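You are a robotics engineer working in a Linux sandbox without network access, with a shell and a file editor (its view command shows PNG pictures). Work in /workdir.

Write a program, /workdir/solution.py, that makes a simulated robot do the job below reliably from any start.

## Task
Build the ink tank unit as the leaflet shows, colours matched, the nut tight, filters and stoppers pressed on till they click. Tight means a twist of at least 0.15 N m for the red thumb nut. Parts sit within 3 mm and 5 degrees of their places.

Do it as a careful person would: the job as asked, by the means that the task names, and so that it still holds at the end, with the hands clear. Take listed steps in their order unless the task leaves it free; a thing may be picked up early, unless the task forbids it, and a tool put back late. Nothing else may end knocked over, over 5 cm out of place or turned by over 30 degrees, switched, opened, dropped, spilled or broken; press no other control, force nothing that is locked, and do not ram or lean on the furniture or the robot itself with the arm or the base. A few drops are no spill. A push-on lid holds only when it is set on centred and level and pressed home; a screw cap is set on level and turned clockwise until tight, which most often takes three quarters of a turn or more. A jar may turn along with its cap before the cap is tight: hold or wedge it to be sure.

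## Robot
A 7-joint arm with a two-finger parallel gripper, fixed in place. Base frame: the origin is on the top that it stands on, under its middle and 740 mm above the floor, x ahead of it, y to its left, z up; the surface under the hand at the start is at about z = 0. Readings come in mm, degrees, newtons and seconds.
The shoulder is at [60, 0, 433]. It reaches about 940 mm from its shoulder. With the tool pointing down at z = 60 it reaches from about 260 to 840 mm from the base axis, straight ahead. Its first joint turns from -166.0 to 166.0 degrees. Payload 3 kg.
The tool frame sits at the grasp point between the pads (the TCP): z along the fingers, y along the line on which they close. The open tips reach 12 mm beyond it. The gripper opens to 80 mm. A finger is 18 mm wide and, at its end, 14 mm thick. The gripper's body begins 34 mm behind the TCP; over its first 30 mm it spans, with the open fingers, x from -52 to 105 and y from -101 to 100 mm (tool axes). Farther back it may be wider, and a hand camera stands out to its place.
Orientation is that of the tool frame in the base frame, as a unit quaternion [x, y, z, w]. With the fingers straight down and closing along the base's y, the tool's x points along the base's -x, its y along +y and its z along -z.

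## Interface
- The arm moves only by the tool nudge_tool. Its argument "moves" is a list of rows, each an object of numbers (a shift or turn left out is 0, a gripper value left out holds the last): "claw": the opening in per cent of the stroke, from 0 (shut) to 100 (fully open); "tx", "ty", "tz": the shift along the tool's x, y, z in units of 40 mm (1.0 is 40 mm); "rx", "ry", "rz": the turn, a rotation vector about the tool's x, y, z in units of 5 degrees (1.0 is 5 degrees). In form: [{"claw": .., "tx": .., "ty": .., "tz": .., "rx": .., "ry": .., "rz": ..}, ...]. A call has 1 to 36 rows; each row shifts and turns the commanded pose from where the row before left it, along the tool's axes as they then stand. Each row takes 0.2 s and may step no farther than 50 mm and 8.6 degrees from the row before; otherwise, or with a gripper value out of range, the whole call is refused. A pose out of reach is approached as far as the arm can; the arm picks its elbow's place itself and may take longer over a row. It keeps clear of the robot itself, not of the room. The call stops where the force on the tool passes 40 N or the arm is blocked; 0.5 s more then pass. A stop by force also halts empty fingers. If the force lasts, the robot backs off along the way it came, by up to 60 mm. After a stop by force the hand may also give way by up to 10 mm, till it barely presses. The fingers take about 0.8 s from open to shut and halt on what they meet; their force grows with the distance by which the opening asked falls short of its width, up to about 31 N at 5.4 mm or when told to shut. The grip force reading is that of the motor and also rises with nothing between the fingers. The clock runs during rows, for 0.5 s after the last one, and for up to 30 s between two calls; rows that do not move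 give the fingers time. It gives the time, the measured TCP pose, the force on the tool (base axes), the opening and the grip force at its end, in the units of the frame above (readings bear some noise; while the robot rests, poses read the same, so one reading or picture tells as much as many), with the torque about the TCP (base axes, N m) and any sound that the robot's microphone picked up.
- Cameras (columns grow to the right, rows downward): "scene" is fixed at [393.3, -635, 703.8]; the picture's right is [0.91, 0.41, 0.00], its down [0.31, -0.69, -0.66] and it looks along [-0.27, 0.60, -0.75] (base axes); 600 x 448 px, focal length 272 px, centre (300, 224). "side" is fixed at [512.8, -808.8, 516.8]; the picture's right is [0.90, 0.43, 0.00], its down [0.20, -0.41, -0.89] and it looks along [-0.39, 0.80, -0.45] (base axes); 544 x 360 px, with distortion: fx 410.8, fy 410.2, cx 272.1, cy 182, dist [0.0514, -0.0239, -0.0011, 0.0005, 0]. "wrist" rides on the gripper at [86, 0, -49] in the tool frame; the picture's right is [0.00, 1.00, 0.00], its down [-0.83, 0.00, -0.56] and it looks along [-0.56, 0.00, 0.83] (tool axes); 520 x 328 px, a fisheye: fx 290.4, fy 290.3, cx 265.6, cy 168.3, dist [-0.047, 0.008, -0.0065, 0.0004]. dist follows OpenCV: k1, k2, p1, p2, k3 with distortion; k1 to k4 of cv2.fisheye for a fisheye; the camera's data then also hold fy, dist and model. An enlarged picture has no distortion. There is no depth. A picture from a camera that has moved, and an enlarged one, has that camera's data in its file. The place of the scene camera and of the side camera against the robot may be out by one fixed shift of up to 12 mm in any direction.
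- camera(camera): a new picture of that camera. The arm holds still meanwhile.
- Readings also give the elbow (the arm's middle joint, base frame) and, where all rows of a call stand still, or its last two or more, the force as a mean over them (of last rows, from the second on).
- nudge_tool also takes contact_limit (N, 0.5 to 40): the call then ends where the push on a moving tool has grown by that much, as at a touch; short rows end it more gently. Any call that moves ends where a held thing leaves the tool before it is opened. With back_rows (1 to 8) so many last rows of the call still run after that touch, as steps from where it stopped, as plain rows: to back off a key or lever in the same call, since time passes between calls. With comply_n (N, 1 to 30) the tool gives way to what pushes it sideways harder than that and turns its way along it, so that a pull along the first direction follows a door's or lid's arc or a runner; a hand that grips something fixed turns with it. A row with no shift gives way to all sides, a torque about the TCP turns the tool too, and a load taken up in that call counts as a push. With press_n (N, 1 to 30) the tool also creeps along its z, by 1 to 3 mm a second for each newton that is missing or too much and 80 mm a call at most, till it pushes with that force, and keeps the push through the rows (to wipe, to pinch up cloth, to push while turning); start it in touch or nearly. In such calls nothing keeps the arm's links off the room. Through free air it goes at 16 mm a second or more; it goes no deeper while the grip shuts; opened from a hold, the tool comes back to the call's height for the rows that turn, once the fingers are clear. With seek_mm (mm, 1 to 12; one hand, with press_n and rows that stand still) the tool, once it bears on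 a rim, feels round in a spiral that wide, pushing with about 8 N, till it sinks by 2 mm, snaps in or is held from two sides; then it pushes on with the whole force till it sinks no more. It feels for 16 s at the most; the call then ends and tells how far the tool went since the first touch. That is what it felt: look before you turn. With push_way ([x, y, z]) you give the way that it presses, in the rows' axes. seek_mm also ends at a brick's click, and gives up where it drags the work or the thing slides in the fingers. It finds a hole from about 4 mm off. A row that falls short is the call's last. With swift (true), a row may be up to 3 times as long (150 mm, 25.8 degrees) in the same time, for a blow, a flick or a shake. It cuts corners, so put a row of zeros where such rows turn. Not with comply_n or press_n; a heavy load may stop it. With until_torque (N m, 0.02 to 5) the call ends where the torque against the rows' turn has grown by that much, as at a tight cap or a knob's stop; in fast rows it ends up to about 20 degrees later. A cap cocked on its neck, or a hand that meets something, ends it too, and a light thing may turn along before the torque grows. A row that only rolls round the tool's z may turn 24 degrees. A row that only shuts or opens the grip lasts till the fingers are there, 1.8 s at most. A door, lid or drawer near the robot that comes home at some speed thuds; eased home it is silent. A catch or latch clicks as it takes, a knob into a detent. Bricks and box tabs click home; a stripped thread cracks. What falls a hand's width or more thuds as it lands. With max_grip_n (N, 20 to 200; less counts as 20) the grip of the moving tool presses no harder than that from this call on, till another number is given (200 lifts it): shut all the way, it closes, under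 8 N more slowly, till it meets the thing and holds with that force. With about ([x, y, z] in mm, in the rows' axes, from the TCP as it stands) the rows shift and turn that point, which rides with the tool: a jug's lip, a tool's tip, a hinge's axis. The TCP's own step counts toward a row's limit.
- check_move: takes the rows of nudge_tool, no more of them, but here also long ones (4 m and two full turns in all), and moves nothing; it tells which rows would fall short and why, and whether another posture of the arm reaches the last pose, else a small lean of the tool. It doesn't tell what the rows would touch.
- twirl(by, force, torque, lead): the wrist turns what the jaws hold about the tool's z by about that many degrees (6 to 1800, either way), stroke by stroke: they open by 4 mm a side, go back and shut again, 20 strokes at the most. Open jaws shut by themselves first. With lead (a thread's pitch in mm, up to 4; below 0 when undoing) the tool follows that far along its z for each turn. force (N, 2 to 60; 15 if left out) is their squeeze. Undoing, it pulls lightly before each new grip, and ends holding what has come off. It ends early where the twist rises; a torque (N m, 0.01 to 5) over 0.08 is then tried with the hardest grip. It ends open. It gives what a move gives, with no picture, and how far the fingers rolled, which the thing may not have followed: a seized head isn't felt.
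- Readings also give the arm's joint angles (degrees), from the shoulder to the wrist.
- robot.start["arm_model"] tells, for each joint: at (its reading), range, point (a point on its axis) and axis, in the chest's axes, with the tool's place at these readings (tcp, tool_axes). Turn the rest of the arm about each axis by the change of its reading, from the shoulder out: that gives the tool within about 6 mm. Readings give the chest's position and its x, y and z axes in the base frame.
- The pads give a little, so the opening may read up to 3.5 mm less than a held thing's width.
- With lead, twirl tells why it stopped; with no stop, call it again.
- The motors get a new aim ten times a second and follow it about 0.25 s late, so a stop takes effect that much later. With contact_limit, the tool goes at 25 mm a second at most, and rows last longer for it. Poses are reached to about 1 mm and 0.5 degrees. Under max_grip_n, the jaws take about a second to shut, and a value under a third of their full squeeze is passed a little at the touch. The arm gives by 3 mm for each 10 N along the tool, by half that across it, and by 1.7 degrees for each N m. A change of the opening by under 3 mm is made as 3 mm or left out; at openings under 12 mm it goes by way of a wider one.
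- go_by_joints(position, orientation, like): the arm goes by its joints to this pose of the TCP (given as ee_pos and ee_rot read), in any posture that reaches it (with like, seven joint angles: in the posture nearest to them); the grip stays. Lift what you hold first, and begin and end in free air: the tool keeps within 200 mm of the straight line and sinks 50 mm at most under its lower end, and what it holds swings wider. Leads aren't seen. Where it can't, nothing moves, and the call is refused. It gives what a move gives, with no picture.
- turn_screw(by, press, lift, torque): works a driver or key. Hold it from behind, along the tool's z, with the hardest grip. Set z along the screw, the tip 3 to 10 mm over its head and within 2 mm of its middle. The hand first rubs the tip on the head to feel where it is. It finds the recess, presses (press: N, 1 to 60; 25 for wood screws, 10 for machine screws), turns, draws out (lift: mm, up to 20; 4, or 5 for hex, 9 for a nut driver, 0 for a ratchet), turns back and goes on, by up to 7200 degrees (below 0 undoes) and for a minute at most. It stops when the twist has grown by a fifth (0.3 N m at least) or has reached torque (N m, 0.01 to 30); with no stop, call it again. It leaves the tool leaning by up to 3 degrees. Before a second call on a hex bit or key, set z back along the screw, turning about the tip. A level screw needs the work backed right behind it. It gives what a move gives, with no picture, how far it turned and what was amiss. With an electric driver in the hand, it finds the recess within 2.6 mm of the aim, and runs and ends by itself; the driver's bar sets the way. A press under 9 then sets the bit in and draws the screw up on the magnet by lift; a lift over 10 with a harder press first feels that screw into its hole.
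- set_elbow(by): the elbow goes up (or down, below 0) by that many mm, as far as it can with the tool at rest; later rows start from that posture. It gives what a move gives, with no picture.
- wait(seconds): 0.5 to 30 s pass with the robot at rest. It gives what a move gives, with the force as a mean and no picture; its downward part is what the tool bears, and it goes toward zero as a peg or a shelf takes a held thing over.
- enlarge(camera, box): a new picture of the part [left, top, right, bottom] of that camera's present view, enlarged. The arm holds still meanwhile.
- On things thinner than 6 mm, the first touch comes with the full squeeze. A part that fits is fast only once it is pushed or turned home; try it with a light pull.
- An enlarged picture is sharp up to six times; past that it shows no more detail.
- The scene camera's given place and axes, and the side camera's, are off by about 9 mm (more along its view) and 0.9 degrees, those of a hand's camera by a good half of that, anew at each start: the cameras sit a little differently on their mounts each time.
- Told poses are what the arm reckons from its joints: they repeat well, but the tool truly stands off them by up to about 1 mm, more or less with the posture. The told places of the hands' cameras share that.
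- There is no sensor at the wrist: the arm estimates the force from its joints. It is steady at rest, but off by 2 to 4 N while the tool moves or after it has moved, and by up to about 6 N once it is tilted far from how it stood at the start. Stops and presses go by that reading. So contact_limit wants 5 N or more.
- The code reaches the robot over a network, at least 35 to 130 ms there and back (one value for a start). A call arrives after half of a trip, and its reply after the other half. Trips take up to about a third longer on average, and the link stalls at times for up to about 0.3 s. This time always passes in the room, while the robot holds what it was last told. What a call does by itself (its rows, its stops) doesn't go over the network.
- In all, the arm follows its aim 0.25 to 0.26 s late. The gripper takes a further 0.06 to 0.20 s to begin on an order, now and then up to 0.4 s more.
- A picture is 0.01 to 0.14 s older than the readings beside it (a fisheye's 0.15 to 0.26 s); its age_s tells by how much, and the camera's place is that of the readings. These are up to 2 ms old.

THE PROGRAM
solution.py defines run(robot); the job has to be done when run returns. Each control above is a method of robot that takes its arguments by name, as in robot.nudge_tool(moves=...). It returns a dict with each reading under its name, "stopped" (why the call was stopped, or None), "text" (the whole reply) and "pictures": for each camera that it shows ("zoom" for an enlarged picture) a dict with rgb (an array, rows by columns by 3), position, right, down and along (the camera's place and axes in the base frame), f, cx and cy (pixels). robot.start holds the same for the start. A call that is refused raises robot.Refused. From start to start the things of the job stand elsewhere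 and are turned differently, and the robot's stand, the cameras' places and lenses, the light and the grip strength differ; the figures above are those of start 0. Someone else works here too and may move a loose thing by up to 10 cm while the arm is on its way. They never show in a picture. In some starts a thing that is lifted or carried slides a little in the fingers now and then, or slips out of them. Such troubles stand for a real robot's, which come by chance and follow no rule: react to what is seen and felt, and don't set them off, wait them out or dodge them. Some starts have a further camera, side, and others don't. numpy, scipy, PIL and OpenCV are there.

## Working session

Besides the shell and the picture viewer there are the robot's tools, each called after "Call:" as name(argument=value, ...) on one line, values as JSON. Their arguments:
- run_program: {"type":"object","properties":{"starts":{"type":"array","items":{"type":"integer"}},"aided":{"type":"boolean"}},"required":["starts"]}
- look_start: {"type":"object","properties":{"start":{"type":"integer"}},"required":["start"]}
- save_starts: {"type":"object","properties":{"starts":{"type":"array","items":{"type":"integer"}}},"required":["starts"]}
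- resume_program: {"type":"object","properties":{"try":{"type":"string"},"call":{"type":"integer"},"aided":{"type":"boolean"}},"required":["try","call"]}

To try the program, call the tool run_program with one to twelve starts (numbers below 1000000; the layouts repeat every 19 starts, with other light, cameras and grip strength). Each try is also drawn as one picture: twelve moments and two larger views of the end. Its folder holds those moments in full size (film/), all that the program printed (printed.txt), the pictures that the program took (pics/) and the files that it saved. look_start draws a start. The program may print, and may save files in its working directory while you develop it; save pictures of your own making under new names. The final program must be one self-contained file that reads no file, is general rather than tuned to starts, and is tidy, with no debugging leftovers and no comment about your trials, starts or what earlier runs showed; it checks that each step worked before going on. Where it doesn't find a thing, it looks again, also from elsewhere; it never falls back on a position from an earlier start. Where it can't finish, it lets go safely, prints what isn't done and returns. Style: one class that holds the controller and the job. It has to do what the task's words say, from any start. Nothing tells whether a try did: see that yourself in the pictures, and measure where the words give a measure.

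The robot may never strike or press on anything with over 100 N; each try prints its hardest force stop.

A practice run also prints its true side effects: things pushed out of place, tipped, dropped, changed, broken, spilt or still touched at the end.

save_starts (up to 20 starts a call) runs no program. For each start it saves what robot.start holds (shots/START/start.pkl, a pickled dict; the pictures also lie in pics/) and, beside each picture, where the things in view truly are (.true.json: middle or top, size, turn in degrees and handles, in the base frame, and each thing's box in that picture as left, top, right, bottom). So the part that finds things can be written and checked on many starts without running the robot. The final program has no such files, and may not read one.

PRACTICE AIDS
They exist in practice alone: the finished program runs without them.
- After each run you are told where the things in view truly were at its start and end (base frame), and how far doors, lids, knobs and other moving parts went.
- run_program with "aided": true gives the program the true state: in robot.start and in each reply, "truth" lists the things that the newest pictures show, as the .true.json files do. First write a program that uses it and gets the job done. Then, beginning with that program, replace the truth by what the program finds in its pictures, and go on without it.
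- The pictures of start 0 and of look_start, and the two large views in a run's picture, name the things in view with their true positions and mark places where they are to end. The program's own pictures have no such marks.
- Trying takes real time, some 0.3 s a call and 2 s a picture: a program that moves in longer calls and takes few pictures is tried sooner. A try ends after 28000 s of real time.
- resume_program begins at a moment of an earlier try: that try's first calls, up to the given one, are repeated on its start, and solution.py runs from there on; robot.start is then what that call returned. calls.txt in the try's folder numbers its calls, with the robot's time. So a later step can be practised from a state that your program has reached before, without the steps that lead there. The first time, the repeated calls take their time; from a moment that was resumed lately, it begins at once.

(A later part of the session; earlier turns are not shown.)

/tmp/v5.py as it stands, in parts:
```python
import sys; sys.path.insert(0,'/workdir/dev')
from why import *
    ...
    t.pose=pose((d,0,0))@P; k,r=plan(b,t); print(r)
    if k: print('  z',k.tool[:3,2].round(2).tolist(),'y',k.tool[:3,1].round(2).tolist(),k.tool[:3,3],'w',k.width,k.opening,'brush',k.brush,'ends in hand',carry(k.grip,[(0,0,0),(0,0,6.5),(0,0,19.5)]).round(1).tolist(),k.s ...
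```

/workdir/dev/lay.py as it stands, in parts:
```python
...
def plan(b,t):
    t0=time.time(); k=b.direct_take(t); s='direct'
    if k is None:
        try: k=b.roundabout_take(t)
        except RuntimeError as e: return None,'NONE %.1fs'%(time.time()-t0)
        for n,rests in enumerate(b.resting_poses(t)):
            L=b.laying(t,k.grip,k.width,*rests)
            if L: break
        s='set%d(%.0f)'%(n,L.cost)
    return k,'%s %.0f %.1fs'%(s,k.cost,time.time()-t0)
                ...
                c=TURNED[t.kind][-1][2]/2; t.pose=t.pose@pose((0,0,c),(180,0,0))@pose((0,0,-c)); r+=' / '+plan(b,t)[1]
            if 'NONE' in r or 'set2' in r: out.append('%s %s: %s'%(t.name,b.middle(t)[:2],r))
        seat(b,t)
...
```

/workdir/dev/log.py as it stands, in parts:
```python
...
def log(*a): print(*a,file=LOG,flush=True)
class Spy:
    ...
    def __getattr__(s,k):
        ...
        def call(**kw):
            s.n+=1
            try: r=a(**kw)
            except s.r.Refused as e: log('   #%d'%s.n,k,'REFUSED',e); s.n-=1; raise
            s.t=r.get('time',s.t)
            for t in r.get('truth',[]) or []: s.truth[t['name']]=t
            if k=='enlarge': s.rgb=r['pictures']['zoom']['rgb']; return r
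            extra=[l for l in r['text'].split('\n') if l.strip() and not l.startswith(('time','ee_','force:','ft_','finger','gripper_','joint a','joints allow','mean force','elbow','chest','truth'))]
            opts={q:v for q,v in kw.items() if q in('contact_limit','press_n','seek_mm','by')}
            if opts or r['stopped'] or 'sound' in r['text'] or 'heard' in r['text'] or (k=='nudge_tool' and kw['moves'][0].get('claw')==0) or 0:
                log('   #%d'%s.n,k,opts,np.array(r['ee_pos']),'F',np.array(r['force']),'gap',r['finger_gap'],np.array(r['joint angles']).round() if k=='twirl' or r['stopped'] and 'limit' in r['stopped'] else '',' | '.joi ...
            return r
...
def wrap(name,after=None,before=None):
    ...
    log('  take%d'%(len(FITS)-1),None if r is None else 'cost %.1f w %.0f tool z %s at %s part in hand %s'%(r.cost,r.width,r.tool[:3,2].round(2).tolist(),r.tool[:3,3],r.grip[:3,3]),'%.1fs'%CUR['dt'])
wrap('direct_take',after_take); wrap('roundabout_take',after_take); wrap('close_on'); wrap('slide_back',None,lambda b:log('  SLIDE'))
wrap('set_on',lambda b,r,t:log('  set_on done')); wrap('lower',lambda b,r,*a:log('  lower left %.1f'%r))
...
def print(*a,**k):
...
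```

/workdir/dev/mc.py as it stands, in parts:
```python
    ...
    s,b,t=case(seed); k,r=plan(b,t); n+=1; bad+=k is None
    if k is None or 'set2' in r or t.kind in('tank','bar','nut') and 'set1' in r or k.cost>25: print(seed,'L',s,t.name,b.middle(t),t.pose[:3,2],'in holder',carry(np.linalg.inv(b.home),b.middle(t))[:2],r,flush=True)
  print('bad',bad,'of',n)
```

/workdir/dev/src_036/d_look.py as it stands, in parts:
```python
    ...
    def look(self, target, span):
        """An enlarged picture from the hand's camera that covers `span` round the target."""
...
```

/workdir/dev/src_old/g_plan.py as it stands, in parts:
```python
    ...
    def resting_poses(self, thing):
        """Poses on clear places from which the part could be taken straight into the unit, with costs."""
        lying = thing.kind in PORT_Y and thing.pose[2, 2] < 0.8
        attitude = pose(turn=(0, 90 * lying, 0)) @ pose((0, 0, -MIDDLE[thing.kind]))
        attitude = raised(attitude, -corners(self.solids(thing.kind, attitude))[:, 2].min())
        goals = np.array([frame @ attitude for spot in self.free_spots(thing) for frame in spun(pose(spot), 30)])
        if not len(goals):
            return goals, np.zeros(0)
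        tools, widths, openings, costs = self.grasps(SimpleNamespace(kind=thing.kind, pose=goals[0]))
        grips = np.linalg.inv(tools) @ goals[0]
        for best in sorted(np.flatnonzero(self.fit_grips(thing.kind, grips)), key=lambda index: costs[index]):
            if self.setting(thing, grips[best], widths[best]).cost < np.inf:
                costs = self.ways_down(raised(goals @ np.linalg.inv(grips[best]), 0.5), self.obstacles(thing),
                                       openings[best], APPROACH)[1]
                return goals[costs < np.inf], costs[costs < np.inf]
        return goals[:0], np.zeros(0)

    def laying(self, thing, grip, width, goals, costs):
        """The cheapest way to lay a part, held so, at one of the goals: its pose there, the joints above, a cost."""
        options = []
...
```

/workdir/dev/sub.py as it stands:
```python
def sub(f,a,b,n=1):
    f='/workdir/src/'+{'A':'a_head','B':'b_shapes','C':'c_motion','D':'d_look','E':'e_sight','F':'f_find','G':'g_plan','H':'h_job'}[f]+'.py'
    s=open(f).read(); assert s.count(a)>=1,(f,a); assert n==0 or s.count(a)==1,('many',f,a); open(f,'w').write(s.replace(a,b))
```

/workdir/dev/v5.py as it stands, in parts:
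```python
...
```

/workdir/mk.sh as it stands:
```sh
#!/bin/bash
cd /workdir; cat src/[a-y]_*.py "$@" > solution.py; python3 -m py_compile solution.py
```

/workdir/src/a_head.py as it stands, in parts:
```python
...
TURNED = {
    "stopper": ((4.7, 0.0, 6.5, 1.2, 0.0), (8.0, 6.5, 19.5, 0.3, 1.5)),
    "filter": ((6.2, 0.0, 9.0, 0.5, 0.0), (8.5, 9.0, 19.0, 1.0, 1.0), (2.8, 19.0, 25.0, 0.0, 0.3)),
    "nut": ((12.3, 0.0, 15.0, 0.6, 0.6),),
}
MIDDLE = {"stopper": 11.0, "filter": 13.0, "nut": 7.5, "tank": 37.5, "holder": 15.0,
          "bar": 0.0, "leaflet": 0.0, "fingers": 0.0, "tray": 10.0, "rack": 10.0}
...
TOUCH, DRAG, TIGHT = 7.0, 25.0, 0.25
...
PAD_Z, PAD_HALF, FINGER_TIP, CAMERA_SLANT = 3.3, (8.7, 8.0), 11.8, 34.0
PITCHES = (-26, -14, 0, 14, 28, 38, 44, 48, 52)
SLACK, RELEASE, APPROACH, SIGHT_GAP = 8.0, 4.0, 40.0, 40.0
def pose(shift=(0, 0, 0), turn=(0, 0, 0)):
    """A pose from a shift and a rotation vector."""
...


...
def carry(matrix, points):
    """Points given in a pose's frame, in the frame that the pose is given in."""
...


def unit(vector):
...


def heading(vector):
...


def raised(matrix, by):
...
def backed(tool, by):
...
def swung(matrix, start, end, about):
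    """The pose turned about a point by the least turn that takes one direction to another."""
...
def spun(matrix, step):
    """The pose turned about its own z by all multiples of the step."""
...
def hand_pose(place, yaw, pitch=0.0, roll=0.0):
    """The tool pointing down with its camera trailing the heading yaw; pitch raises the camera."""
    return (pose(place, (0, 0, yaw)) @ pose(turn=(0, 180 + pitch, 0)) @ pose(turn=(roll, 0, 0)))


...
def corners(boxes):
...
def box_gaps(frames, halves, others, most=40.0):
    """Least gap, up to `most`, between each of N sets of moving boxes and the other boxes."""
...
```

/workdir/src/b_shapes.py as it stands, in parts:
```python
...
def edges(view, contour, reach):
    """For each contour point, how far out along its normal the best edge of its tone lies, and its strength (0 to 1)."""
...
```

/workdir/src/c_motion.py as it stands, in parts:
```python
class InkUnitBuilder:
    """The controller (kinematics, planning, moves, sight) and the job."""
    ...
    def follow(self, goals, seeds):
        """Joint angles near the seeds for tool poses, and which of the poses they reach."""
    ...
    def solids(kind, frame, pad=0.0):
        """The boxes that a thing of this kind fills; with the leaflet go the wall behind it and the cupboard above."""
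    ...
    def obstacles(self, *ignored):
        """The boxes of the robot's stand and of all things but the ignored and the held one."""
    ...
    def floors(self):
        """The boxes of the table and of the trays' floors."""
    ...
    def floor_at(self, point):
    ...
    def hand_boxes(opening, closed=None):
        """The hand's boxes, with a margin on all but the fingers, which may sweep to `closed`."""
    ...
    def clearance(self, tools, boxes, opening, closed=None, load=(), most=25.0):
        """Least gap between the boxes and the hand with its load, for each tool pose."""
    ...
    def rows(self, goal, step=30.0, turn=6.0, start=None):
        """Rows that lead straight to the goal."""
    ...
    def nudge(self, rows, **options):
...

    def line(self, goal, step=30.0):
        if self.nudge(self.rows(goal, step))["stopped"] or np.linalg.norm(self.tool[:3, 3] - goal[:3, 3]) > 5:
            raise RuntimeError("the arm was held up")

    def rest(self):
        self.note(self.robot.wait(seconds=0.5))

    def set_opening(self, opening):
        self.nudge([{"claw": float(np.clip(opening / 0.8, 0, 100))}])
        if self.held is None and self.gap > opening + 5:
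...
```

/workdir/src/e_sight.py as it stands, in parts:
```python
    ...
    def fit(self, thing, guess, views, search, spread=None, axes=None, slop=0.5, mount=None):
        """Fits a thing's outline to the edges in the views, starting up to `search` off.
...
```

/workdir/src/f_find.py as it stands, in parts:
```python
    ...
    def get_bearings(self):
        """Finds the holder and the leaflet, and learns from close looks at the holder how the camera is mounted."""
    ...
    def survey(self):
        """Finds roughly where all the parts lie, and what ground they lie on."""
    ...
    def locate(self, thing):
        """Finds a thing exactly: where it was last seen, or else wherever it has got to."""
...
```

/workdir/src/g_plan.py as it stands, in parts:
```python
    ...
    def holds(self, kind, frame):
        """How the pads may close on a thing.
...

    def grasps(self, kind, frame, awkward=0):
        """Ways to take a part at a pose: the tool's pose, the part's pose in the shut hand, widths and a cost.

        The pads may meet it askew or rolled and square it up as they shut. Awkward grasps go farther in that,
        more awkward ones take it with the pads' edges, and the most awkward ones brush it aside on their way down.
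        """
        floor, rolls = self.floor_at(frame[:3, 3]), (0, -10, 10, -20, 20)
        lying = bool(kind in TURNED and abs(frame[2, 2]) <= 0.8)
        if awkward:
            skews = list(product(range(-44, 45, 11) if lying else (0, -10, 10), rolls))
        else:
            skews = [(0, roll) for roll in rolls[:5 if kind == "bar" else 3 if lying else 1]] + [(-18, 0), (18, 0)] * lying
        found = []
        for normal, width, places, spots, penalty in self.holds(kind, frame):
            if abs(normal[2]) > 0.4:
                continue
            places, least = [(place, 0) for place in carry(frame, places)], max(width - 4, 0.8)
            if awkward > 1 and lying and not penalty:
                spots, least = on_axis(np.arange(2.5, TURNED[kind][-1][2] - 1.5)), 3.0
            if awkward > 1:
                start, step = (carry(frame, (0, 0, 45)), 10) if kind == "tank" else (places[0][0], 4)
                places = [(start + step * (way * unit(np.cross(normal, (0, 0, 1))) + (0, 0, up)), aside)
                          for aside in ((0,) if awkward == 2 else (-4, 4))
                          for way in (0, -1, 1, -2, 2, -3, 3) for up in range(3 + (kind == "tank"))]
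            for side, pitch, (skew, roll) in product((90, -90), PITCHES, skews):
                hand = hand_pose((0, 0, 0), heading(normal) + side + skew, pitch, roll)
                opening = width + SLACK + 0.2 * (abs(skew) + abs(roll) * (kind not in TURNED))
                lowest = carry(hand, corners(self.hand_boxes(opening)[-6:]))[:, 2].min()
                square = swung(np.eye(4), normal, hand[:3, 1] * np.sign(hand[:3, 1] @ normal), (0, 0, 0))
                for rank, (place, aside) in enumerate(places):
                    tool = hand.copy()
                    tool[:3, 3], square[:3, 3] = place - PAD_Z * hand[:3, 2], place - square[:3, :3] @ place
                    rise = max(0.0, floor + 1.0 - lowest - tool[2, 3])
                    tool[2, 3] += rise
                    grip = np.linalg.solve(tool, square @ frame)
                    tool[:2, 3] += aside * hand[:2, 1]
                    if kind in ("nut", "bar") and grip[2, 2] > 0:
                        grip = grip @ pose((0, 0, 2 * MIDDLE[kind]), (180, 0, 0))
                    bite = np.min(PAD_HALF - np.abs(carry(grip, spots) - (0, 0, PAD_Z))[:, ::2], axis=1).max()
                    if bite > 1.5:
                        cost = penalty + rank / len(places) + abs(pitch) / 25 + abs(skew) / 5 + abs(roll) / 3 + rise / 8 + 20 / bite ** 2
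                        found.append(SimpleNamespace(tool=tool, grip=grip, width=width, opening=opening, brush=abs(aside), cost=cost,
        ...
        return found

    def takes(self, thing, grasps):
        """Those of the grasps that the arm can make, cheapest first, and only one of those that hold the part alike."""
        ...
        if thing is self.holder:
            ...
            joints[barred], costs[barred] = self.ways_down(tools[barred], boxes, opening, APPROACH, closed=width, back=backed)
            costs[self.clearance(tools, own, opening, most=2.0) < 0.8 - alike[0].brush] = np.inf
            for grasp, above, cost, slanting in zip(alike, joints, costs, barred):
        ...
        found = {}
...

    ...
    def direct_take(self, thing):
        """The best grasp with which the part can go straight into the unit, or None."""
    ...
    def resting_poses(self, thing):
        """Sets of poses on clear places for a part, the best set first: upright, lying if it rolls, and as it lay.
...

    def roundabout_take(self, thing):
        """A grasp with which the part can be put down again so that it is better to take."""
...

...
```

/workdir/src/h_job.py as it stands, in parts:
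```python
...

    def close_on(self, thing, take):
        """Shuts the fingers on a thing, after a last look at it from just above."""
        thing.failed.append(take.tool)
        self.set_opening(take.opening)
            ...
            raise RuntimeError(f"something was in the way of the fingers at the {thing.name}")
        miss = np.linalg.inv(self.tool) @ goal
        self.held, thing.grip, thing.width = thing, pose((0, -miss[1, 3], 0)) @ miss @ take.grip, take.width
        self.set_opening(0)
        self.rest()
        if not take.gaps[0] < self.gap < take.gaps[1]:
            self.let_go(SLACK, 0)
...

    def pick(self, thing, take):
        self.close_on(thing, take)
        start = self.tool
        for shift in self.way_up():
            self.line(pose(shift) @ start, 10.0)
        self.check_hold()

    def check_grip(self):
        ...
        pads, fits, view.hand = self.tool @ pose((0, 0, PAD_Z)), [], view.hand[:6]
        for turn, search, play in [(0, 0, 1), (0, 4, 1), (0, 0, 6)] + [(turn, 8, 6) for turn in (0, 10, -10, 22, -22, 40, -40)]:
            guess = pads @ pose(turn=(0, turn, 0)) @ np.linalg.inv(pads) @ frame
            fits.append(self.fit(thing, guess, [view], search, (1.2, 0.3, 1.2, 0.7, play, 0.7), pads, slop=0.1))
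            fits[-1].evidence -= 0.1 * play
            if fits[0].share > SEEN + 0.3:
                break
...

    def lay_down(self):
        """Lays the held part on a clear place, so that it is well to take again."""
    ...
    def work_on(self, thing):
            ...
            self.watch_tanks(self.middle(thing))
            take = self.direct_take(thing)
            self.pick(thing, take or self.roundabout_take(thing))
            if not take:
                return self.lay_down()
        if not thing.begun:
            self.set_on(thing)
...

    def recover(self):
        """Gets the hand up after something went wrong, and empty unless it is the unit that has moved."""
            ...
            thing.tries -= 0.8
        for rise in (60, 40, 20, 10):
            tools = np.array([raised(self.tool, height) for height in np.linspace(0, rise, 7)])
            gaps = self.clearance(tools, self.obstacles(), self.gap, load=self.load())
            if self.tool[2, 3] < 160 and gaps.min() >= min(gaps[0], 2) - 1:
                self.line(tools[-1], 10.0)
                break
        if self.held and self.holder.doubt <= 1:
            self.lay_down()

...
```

View /tmp/a.png

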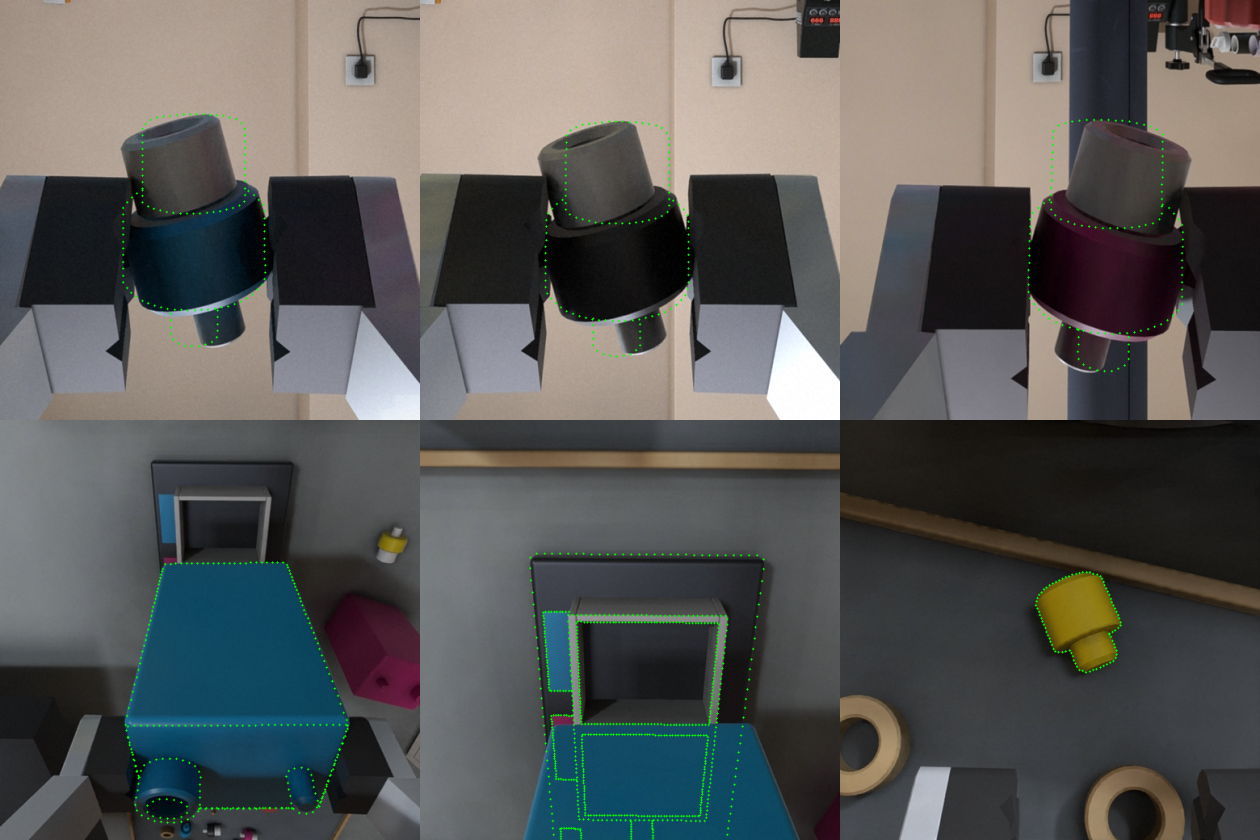

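```bash
cd /workdir && cat > /tmp/x1.py <<'E'
def experiment(b):
    T=b.tool; print(T[:3,3],b.joints,carry(T@b.camera,(0,0,0)))
    for n,g in (('up',raised(T,16)),('back',backed(T,16)),('up4',raised(T,4)),('out',pose((16,0,4))@T)):
        print(n,b.robot.r.check_move(moves=b.rows(g,4.))['text'][:400])
    r=b.nudge(b.rows(raised(T,16),10.)); print(r['text'],r['stopped'])
    r=b.nudge(b.rows(backed(T,40),10.)); print(r['text'],r['stopped'])
    v=b.look(carry(b.tool,(0,0,5)),60); cv2.imwrite('held.png',b.robot.rgb[...,::-1])
E
python3 dev/mkx.py 039_start10 346 /tmp/x1.py
```

```text
(no output)
```

Call:
resume_program(try="039_start10", call=831, aided=true)

```text
start 10: the program ran to its end; ended at 1607 s after 9 calls; force stops 1, the hardest at 40 N; side effects: none; picture: runs/040_start10/film.png
truly, at the start (base frame, mm): ink tank holder middle [266.0, 250.0, 53.0], turned -90.0 degrees; cyan ink tank middle [269.0, 440.0, 48.0], turned -90.0 degrees; magenta ink tank middle [387.0, 238.0, 42.0], turned 72.0 degrees; yellow ink tank middle [195.0, 440.0, 48.0], turned -90.0 degrees; black ink tank middle [343.0, 440.0, 48.0], turned -90.0 degrees; clamp bar middle [286.0, 560.0, 19.0], turned 0.0 degrees; cyan stopper middle [226.0, -132.0, 14.0], turned 170.0 degrees; cyan air filter middle [306.0, -191.0, 15.0], turned -128.0 degrees; magenta stopper middle [234.0, -3.0, 14.0], turned -145.0 degrees; magenta air filter middle [317.0, -152.0, 14.0], turned 71.0 degrees; yellow stopper middle [169.0, 11.0, 14.0], turned -57.0 degrees; yellow air filter middle [388.0, 310.0, 9.0], turned -95.0 degrees; black stopper middle [229.0, -196.0, 15.0], turned 91.0 degrees; black air filter middle [264.0, -134.0, 15.0], turned 92.0 degrees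; red thumb nut middle [338.0, -51.0, 14.0], turned -118.0 degrees; ink unit leaflet middle [586.0, 250.0, 133.0], turned -90.0 degrees
truly, at the end (base frame, mm): ink tank holder middle [267.0, 250.0, 53.0], turned -90.0 degrees; cyan ink tank middle [266.0, 328.0, 51.0], turned -90.0 degrees; magenta ink tank middle [267.0, 281.0, 51.0], turned -90.0 degrees; yellow ink tank middle [267.0, 217.0, 51.0], turned -90.0 degrees; black ink tank middle [267.0, 172.0, 51.0], turned -90.0 degrees; clamp bar middle [266.0, 249.0, 90.0], turned -90.0 degrees; cyan stopper middle [250.0, 328.0, 97.0], turned 53.0 degrees; cyan air filter middle [282.0, 328.0, 97.0], turned -32.0 degrees; magenta stopper middle [251.0, 282.0, 96.0], turned 145.0 degrees; magenta air filter middle [283.0, 281.0, 97.0], turned 21.0 degrees; yellow stopper middle [160.0, 13.0, 14.0], turned -85.0 degrees; yellow air filter middle [283.0, 217.0, 97.0], turned -13.0 degrees; black stopper middle [227.0, -196.0, 15.0], turned 33.0 degrees; black air filter middle [283.0, 172.0, 97.0], turned 1.0 degrees; red thumb nut middle [267.0, 250.0, 102.0], turned -17.0 degrees; ink fittings tray middle [297.0, -65.0, 8.0], turned -92.0 degrees
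[177.8  16.5  25.8] [ 13.6  42.   -2.2 156.7   2.9  33.3  -3.4] [164.4  13.6 122.3]
up would fall short: row 5 (row 5: the arm would meet the robot's body; short by 3.0 mm and 0.0 degrees; no clear posture reaches the last pose from here; it does with the tool turned by [-8.0, 9.0, 8.0] degrees about the base axes)
back every row is in reach
up4 every row is in reach
out every row is in reach
time: 1605.0
ee_pos: [177.5, 16.4, 35.9]
ee_rot: [-0.09, 0.894, -0.041, -0.437]
force: [1.5, 0.5, -0.8]
ft_torque: [0.07, 0.32, -0.12]
finger_gap: 0.0
gripper_force: 28.2
joint angles: [13.7, 39.7, -2.3, 158.0, 2.8, 34.3, -3.4]
elbow: [319.0, 59.2, 623.2]
out of reach, approached as far as the arm can: row 2 (row 2: the arm would meet the robot's body; short by 6.0 mm and 0.0 degrees)
joints allow a turn about the tool's z of: [0.0, -60.0]
chest position: [0.1, -0.0, 433.1]
chest axes: [[1.0, 0.0, 0.0], [0.0, 1.0, 0.0], [0.0, 0.0, 1.0]]
stops so far: 1, the hardest at 40 N None
time: 1606.3
ee_pos: [209.3, 22.3, 50.1]
ee_rot: [-0.09, 0.894, -0.041, -0.437]
force: [0.8, 0.4, -1.5]
ft_torque: [-0.11, 0.24, 0.01]
finger_gap: 0.0
gripper_force: 27.5
joint angles: [13.9, 36.2, -2.8, 155.0, 2.3, 40.8, -3.1]
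elbow: [307.1, 57.2, 638.8]
joints allow a turn about the tool's z of: [160.0, -250.0]
chest position: [0.1, -0.0, 433.1]
chest axes: [[1.0, 0.0, 0.0], [0.0, 1.0, 0.0], [0.0, 0.0, 1.0]]
stops so far: 1, the hardest at 40 N None
```

```bash
cd /workdir && cp -r src dev/src_039 && cat > /tmp/e4.py <<'E'
import sys,re; sys.path.insert(0,'/workdir/dev')
from sub import sub
sub('A','''    """The tool pointing down with its camera trailing the heading yaw; pitch raises the camera."""
    return (pose(place, (0, 0, yaw)) @ pose(turn=(0, 180 + pitch, 0)) @ pose(turn=(roll, 0, 0)))
''','''    """The tool pointing down with its camera trailing the heading yaw; pitch raises the camera, roll is about the heading."""
    return pose(place, (0, 0, yaw)) @ pose(turn=(roll, 0, 0)) @ pose(turn=(0, 180 + pitch, 0))
''')
sub('C','''    def line(self, goal, step=30.0):
        if self.nudge(self.rows(goal, step))["stopped"] or np.linalg.norm(self.tool[:3, 3] - goal[:3, 3]) > 5:
            raise RuntimeError("the arm was held up")
''','''    def line(self, goal, step=30.0):
        """Goes straight to the goal. A second move makes up for what the arm had given under a push."""
        for _ in range(2):
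            if self.nudge(self.rows(goal, step))["stopped"]:
                break
            if np.linalg.norm(self.tool[:3, 3] - goal[:3, 3]) < 4:
                return
        raise RuntimeError("the arm was held up")
''')
f='/workdir/src/g_plan.py'; s=open(f).read()
a=s.index('    def grasps('); e=s.index('    def takes(')
s=s[:a]+'''    def grasps(self, kind, frame, awkward=0):
        """Ways to take a part at a pose: the tool's pose, the part's pose in the shut hand, widths and a cost.

        The pads may meet it askew or rolled; as they shut they square it up, unless it is a turned part that lies.
        Awkward grasps go farther in that, and the most awkward ones take it anywhere, even with the pads' edges.
        """
        floor, rolls = self.floor_at(frame[:3, 3]), (0, -10, 10, -20, 20)
        lying = bool(kind in TURNED and abs(frame[2, 2]) <= 0.8)
        if awkward:
            skews = list(product(range(-44, 45, 11) if lying else (0, -10, 10), rolls))
        else:
            skews = [(0, roll) for roll in rolls[:5 if kind == "bar" else 3 if lying else 1]] + [(-18, 0), (18, 0)] * lying
        found = []
        for normal, width, places, spots, penalty in self.holds(kind, frame):
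            if abs(normal[2]) > 0.4:
                continue
            places = carry(frame, places)
            if awkward > 1:
                start, step = (carry(frame, (0, 0, 45)), 10) if kind == "tank" else (places[0], 4)
                places = [start + step * (way * unit(np.cross(normal, (0, 0, 1))) + (0, 0, up))
                          for way in (0, -1, 1, -2, 2, -3, 3) for up in range(3 + (kind == "tank"))]
            for side, pitch, (skew, roll) in product((90, -90), PITCHES, skews):
                hand = hand_pose((0, 0, 0), heading(normal) + side + skew, pitch, roll)
                opening = width + SLACK + 0.2 * (abs(skew) + abs(roll) * (kind not in TURNED))
                lowest = carry(hand, corners(self.hand_boxes(opening)[-6:]))[:, 2].min()
                closing = normal if lying else hand[:3, 1] * np.sign(hand[:3, 1] @ normal)
                square = swung(np.eye(4), normal, closing, (0, 0, 0))
                for rank, place in enumerate(places):
                    tool = hand.copy()
                    tool[:3, 3], square[:3, 3] = place - PAD_Z * hand[:3, 2], place - square[:3, :3] @ place
                    rise = max(0.0, floor + 1.0 - lowest - tool[2, 3])
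                    tool[2, 3] += rise
                    grip = np.linalg.solve(tool, square @ frame)
                    bites = np.min(PAD_HALF - np.abs(carry(grip, spots) - (0, 0, PAD_Z))[:, ::2], axis=1)
                    bite = np.median(bites) if lying and skew else bites.max()
                    if bite > (1.5 if awkward > 1 else 2.5):
                        cost = penalty + rank / len(places) + abs(pitch) / 25 + abs(skew) / 5 + abs(roll) / 3 + rise / 8 + 20 / bite ** 2
                        found.append(SimpleNamespace(tool=tool, grip=grip, width=width, opening=opening, cost=cost, shove=None))
        return found

    def pushes(self, thing, way):
        """Like grasps, but with one of the open fingers behind a part so as to push it in a level direction."""
        own, middle, found = self.solids(thing.kind, thing.pose), self.middle(thing), []
        points, floor = corners(own), self.floor_at(middle)
        rear = middle + way * ((points - middle) @ way).min()
        places = [(np.append((rear - back * way + aside * np.cross(way, (0, 0, 1)))[:2], height), back, aside)
                  for back, aside in product((3, 9, 15), (0, -5, 5))
                  for height in np.linspace(floor + 2, min(points[:, 2].max() - 4, floor + 20), 3)]
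        for yaw, pitch, side in product(range(0, 360, 10), (*PITCHES, 56), (1, -1)):
            hand = hand_pose((0, 0, 0), yaw, pitch)
            tip = carry(hand, (-np.sign(pitch) * PAD_HALF[0], side * (SIGHT_GAP / 2 + 7), FINGER_TIP))
            for place, back, aside in places:
                tool = hand.copy()
                tool[:3, 3] = place - tip
                found.append(SimpleNamespace(tool=tool, grip=np.linalg.solve(tool, thing.pose), width=SIGHT_GAP, opening=SIGHT_GAP,
                                             cost=abs(pitch) / 25 + abs(aside) / 2 + (place[2] - floor) / 2, shove=back * way))
        return found

'''+s[e:]
a=s.index('    def roundabout_take(')
s=s[:a]+'''    def roundabout_take(self, thing, awkward):
        """A grasp with which the part can be put down again so that it is better to take, or None."""
        takes, best, least = {}, None, np.inf
        for take in self.takes(thing, self.grasps(thing.kind, thing.pose, awkward)):
            takes.setdefault(tuple(np.round(20 * take.grip[:3, 2]).astype(int)), take)
        for goals, costs in self.resting_poses(thing) if takes else []:
            for take in takes.values():
                laying = take.cost + 6 < least and self.laying(thing, take.grip, take.width, goals, costs)
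                if laying and take.cost + laying.cost < least:
                    best, least = take, take.cost + laying.cost
            if best:
                break
        return best

    def shoving(self, thing):
        """A push that slides or rolls a part out of a tight place to where it can be taken, or None."""
        start, boxes, own = thing.pose, self.obstacles(thing), self.solids(thing.kind, thing.pose)
        frames, halves = (np.array(column) for column in zip(*own))
        square = pose(turn=(0, 0, heading(start[:3, np.abs(start[2, :3]).argmin()])))
        ways = list(spun(square, 90)[:, :3, 0]) + list(np.delete(spun(square, 30)[:, :3, 0], np.s_[::3], axis=0))
        for awkward, way in product((0, 1), ways):
            for far in (20, 35, 55, 80):
                steps = np.array([pose(way * length) for length in np.linspace(0, far + 8, 12)])
                gaps = box_gaps(steps[:, None] @ frames, halves, boxes)
                if gaps.min() < min(gaps[0], 0) - 1:
                    break
                thing.pose = pose(way * far) @ start
                free, thing.pose = self.takes(thing, self.grasps(thing.kind, thing.pose, awkward)), start
                for take in self.takes(thing, self.pushes(thing, way))[:60] if free else []:
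                    take.shove = take.shove + way * far
                    tools = np.array([pose(share * take.shove) for share in np.linspace(0, 1, 12)]) @ take.tool
                    if self.clearance(tools, boxes + self.floors(), take.opening).min() > 0 and self.follow(tools, take.joints)[1].all():
                        return take
                if free:
                    break
        return None

    def best_take(self, thing):
        """The best way to get a part on that can't go straight into the unit."""
        take = (self.roundabout_take(thing, 0) or self.roundabout_take(thing, 1) or self.shoving(thing)
                or self.roundabout_take(thing, 2))
        if not take:
            raise RuntimeError(f"I find no way to take the {thing.name}")
        return take

    def way_up(self):
        """Shifts that take the hand and its load up from where they are, round anything that overhangs them."""
        boxes, load, plans = self.obstacles(), self.load(), []
        least = min(self.clearance(self.tool, boxes, self.gap, load=load)[0] - 0.5, 2.0)
        for lift, far, angle in [(16, 0, 0)] + list(product((16, 2), (15, 25, 50, 75, 110), range(0, 360, 30))):
            aside = pose(turn=(0, 0, angle))[:3, 0] * far + (0, 0, 16)
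            shifts = np.vstack([np.linspace((0, 0, lift), aside, 8), np.linspace(aside, aside + (0, 0, 110), 12)])
            gap = self.clearance(np.array([pose(shift) for shift in shifts]) @ self.tool, boxes, self.gap, load=load).min()
            if any(gap <= plan[0] for plan in plans):
                continue
            stations = [pose(shift) @ self.tool for shift in [(0, 0, lift), aside] * (far > 0) + [aside + (0, 0, APPROACH - 16)]]
            rows = [row for start, end in zip([self.tool] + stations, stations) for row in self.rows(end, 10.0, start=start)]
            if "fall short" not in self.robot.check_move(moves=rows)["text"]:
                plans.append((gap, stations))
                if gap > least:
                    break
        return plans[-1][1] if plans else []
'''
s=s.replace("< 0.8 - alike[0].brush]","< 0.8]").replace('"""Shifts that take the hand and its load up from where they are,','"""Tool poses that take the hand and its load up from where they are,')
open(f,'w').write(s)
sub('H','''    def close_on(self, thing, take):
        """Shuts the fingers on a thing, after a last look at it from just above."""
''','''    def rise(self):
        for station in self.way_up():
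            self.line(station, 10.0)

    def reach_for(self, thing, take):
        """Takes the open fingers to a thing, after a last look at it from just above. Gives the pose that they aim at."""
''')
sub('H','''        miss = np.linalg.inv(self.tool) @ goal
''','''        return goal

    def shove(self, thing, take):
        self.reach_for(thing, take)
        self.place(thing, pose(take.shove) @ thing.pose, 5.0)
        self.nudge(self.rows(pose(take.shove) @ self.tool, 3.0), contact_limit=TOUCH)
        self.rise()

    def close_on(self, thing, take):
        goal = self.reach_for(thing, take)
        miss = np.linalg.inv(self.tool) @ goal
''')
sub('H','''if not take.gaps[0] < self.gap < take.gaps[1]:''','''if not max(take.width - 4, 0.8) < self.gap < take.opening - SLACK + 1.5:''')
sub('H','''        start = self.tool
        for shift in self.way_up():
            self.line(pose(shift) @ start, 10.0)
''','''        self.rise()
''')
sub('H','''            take = self.direct_take(thing)
            self.pick(thing, take or self.roundabout_take(thing))
            if not take:
                return self.lay_down()
''','''            direct = self.direct_take(thing)
            take = direct or self.best_take(thing)
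            if take.shove is not None:
                return self.shove(thing, take)
            self.pick(thing, take)
            if not direct:
                return self.lay_down()
''')
sub('H','''        for rise in (60, 40, 20, 10):
            tools = np.array([raised(self.tool, height) for height in np.linspace(0, rise, 7)])
            gaps = self.clearance(tools, self.obstacles(), self.gap, load=self.load())
            if self.tool[2, 3] < 160 and gaps.min() >= min(gaps[0], 2) - 1:
                self.line(tools[-1], 10.0)
                break
''','''        if self.tool[2, 3] < 160:
            self.rise()
''')
sub('H','''        for turn, search, play in [(0, 0, 1), (0, 4, 1), (0, 0, 6)] + [(turn, 8, 6) for turn in (0, 10, -10, 22, -22, 40, -40)]:
            guess = pads @ pose(turn=(0, turn, 0)) @ np.linalg.inv(pads) @ frame
            fits.append(self.fit(thing, guess, [view], search, (1.2, 0.3, 1.2, 0.7, play, 0.7), pads, slop=0.1))
            fits[-1].evidence -= 0.1 * play
''','''        slips = [(0, 0, 1), (0, 4, 1), (0, 0, 6)] + [(turn, 8, 6) for turn in (0, 10, -10, 22, -22, 40, -40)]
        trials = [((0, turn, 0), search, (1.2, 0.3, 1.2, 0.7, play, 0.7)) for turn, search, play in slips]
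        trials += [((x, 0, z), 2, (1.2, 1.2, 1.2, 6, 6, 6)) for x, z in product((-9, 9), repeat=2) if thing.kind in TURNED]
        for turn, search, spread in trials:
            guess = pads @ pose(turn=turn) @ np.linalg.inv(pads) @ frame
            fits.append(self.fit(thing, guess, [view], search, spread, pads, slop=0.1))
            fits[-1].evidence -= 0.1 * sum(spread)
''')
E
python3 /tmp/e4.py && ./mk.sh && python3 - <<'E'
import re
f='/workdir/dev/lay.py'; s=open(f).read()
s=s.replace("try: k=b.roundabout_take(t)","try: k=b.best_take(t)").replace("        for n,rests in enumerate","        if k.shove is not None: return k,'SHOVE %s %.0f z %s at %s %.1fs'%(k.shove,k.cost,k.tool[:3,2].round(2).tolist(),k.tool[:3,3],time.time()-t0)\n        for n,rests in enumerate").replace("if 'NONE' in r or","if 'NONE' in r or 'SHOVE' in r or")
open(f,'w').write(s)
f='/workdir/dev/mc.py'; s=open(f).read()
s=s.replace("if k is None or 'set2' in r","if k is None or 'SHOVE' in r or 'set2' in r"); open(f,'w').write(s)
f='/workdir/dev/log.py'; s=open(f).read()
s=s.replace("wrap('roundabout_take',after_take); wrap('close_on')","wrap('best_take',after_take); wrap('reach_for'); wrap('shove',None,lambda b,t,k:log('  SHOVE',k.shove))")
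s=s.replace("            s.t=r.get('time',s.t)","            if k=='check_move':\n                if 'short' in r['text']: log('   #%d'%s.n,k,r['text'][:150])\n                return r\n            s.t=r.get('time',s.t)").replace("or 'heard' in r['text'] or","or 'heard' in r['text'] or 'out of reach' in r['text'] or")
open(f,'w').write(s)
f='/tmp/v5.py'; s=open(f).read(); s=s.replace("'brush',k.brush,",""); open(f,'w').write(s)
E
python3 /tmp/v5.py
```

```text
SHOVE [  5.6 -94.8   0. ] 12 z [-0.78, 0.28, -0.56] at [182.2  58.6  32.1] 19.9s
  z [-0.78, 0.28, -0.56] y [0.34, 0.94, 0.0] [182.2  58.6  32.1] w 40.0 40.0 ends in hand [[-21.1, -40.7, 0.5], [-19.0, -45.9, 3.7], [-14.6, -56.4, 10.2]] [182.2  58.6  72.1]
SHOVE [  5.6 -94.8   0. ] 12 z [-0.78, 0.28, -0.56] at [180.7  58.6  32.1] 19.8s
  z [-0.78, 0.28, -0.56] y [0.34, 0.94, 0.0] [180.7  58.6  32.1] w 40.0 40.0 ends in hand [[-21.1, -40.7, 0.5], [-19.0, -45.9, 3.7], [-14.6, -56.4, 10.2]] [180.7  58.6  72.1]
SHOVE [  5.6 -94.8   0. ] 12 z [-0.78, 0.28, -0.56] at [183.7  58.6  32.1] 18.9s
  z [-0.78, 0.28, -0.56] y [0.34, 0.94, 0.0] [183.7  58.6  32.1] w 40.0 40.0 ends in hand [[-21.1, -40.7, 0.5], [-19.0, -45.9, 3.7], [-14.6, -56.4, 10.2]] [183.7  58.6  72.1]
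SHOVE [ 38.7 -51.    0. ] 12 z [-0.69, 0.0, -0.72] at [ 163.9 -110.5   26.8] 12.5s
  z [-0.69, 0.0, -0.72] y [0.0, 1.0, 0.0] [ 163.9 -110.5   26.8] w 40.0 40.0 ends in hand [[-23.9, 4.3, 2.7], [-21.0, 9.5, 5.4], [-15.4, 19.8, 10.9]] [ 163.9 -110.5   66.8]
SHOVE [ 42.3 -55.8   0. ] 13 z [-0.68, -0.12, -0.72] at [ 163.4 -105.    21.8] 12.7s
  z [-0.68, -0.12, -0.72] y [-0.17, 0.98, 0.0] [ 163.4 -105.    21.8] w 40.0 40.0 ends in hand [[-19.3, -3.7, 0.1], [-17.2, 2.1, 2.2], [-12.9, 13.7, 6.3]] [ 163.4 -105.    61.8]
SHOVE [ 38.7 -51.    0. ] 12 z [-0.69, 0.0, -0.72] at [ 165.4 -110.5   26.8] 10.6s
  z [-0.69, 0.0, -0.72] y [0.0, 1.0, 0.0] [ 165.4 -110.5   26.8] w 40.0 40.0 ends in hand [[-23.9, 4.3, 2.7], [-21.0, 9.5, 5.4], [-15.4, 19.8, 10.9]] [ 165.4 -110.5   66.8]
```

```bash
cd /workdir && cat > /tmp/e5.py <<'E'
import sys,re; sys.path.insert(0,'/workdir/dev')
from sub import sub
sub('G','''                    bites = np.min(''','''                    if kind in ("nut", "bar") and grip[2, 2] > 0:
                        grip = grip @ pose((0, 0, 2 * MIDDLE[kind]), (180, 0, 0))
                    bites = np.min(''')
sub('G','''        square = pose(turn=(0, 0, heading(start[:3, np.abs(start[2, :3]).argmin()])))
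        ways = list(spun(square, 90)[:, :3, 0]) + list(np.delete(spun(square, 30)[:, :3, 0], np.s_[::3], axis=0))
        for awkward, way in product((0, 1), ways):
''','''        square = heading(start[:3, np.abs(start[2, :3]).argmin()])
        for slant, awkward, quarter in product((0, 30, 60), (0, 1), range(0, 360, 90)):
            way = pose(turn=(0, 0, square + quarter + slant))[:3, 0]
''')
E
python3 /tmp/e5.py; python3 /tmp/v5.py | grep -v "^  z"; cat > /tmp/x2.py <<'E'
def run(robot):
    b=InkUnitBuilder(Spy(robot))
    try:
        b.get_bearings(); b.survey()
        t=min((t for t in b.things.values() if t.kind=='stopper'),key=lambda t:t.pose[0,3])
        tank=b.things[t.colour+' tank']; seat0=b.seat
        b.seat=lambda u: seat0(tank)@pose((0,-16,76.5)) if u is t else seat0(u)
        for n in range(6):
            try:
                log('== go',n,'call',b.robot.n)
                b.locate(t); print(n,'at',b.middle(t),t.pose[:3,2])
                if b.middle(t)[0]>225: break
                k=b.direct_take(t) or b.best_take(t); print('   take %.0f'%k.cost,k.width,k.opening,k.shove,k.tool[:3,2])
                if k.shove is not None: b.shove(t,k)
                else: b.pick(t,k); b.lay_down()
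            except RuntimeError as e: print('  trouble',e); b.recover()
    finally: pickle.dump((VIEWS,FITS,robot.start),open('fits.pkl','wb'))
E
./mk.sh dev/log.py /tmp/x2.py
```

```text
SHOVE [ 16.  -24.2  -0. ] 15 z [-0.82, 0.14, -0.56] at [169.9  50.3  32.1] 8.7s
SHOVE [ 16.  -24.2  -0. ] 15 z [-0.82, 0.14, -0.56] at [168.4  50.3  32.1] 8.6s
SHOVE [ 16.  -24.2  -0. ] 15 z [-0.82, 0.14, -0.56] at [171.4  50.3  32.1] 8.5s
SHOVE [ 38.7 -51.   -0. ] 12 z [-0.69, 0.0, -0.72] at [ 163.9 -110.5   26.8] 10.5s
SHOVE [ 42.3 -55.8  -0. ] 13 z [-0.68, -0.12, -0.72] at [ 163.4 -105.    21.8] 10.3s
SHOVE [ 38.7 -51.   -0. ] 12 z [-0.69, 0.0, -0.72] at [ 165.4 -110.5   26.8] 9.6s
```

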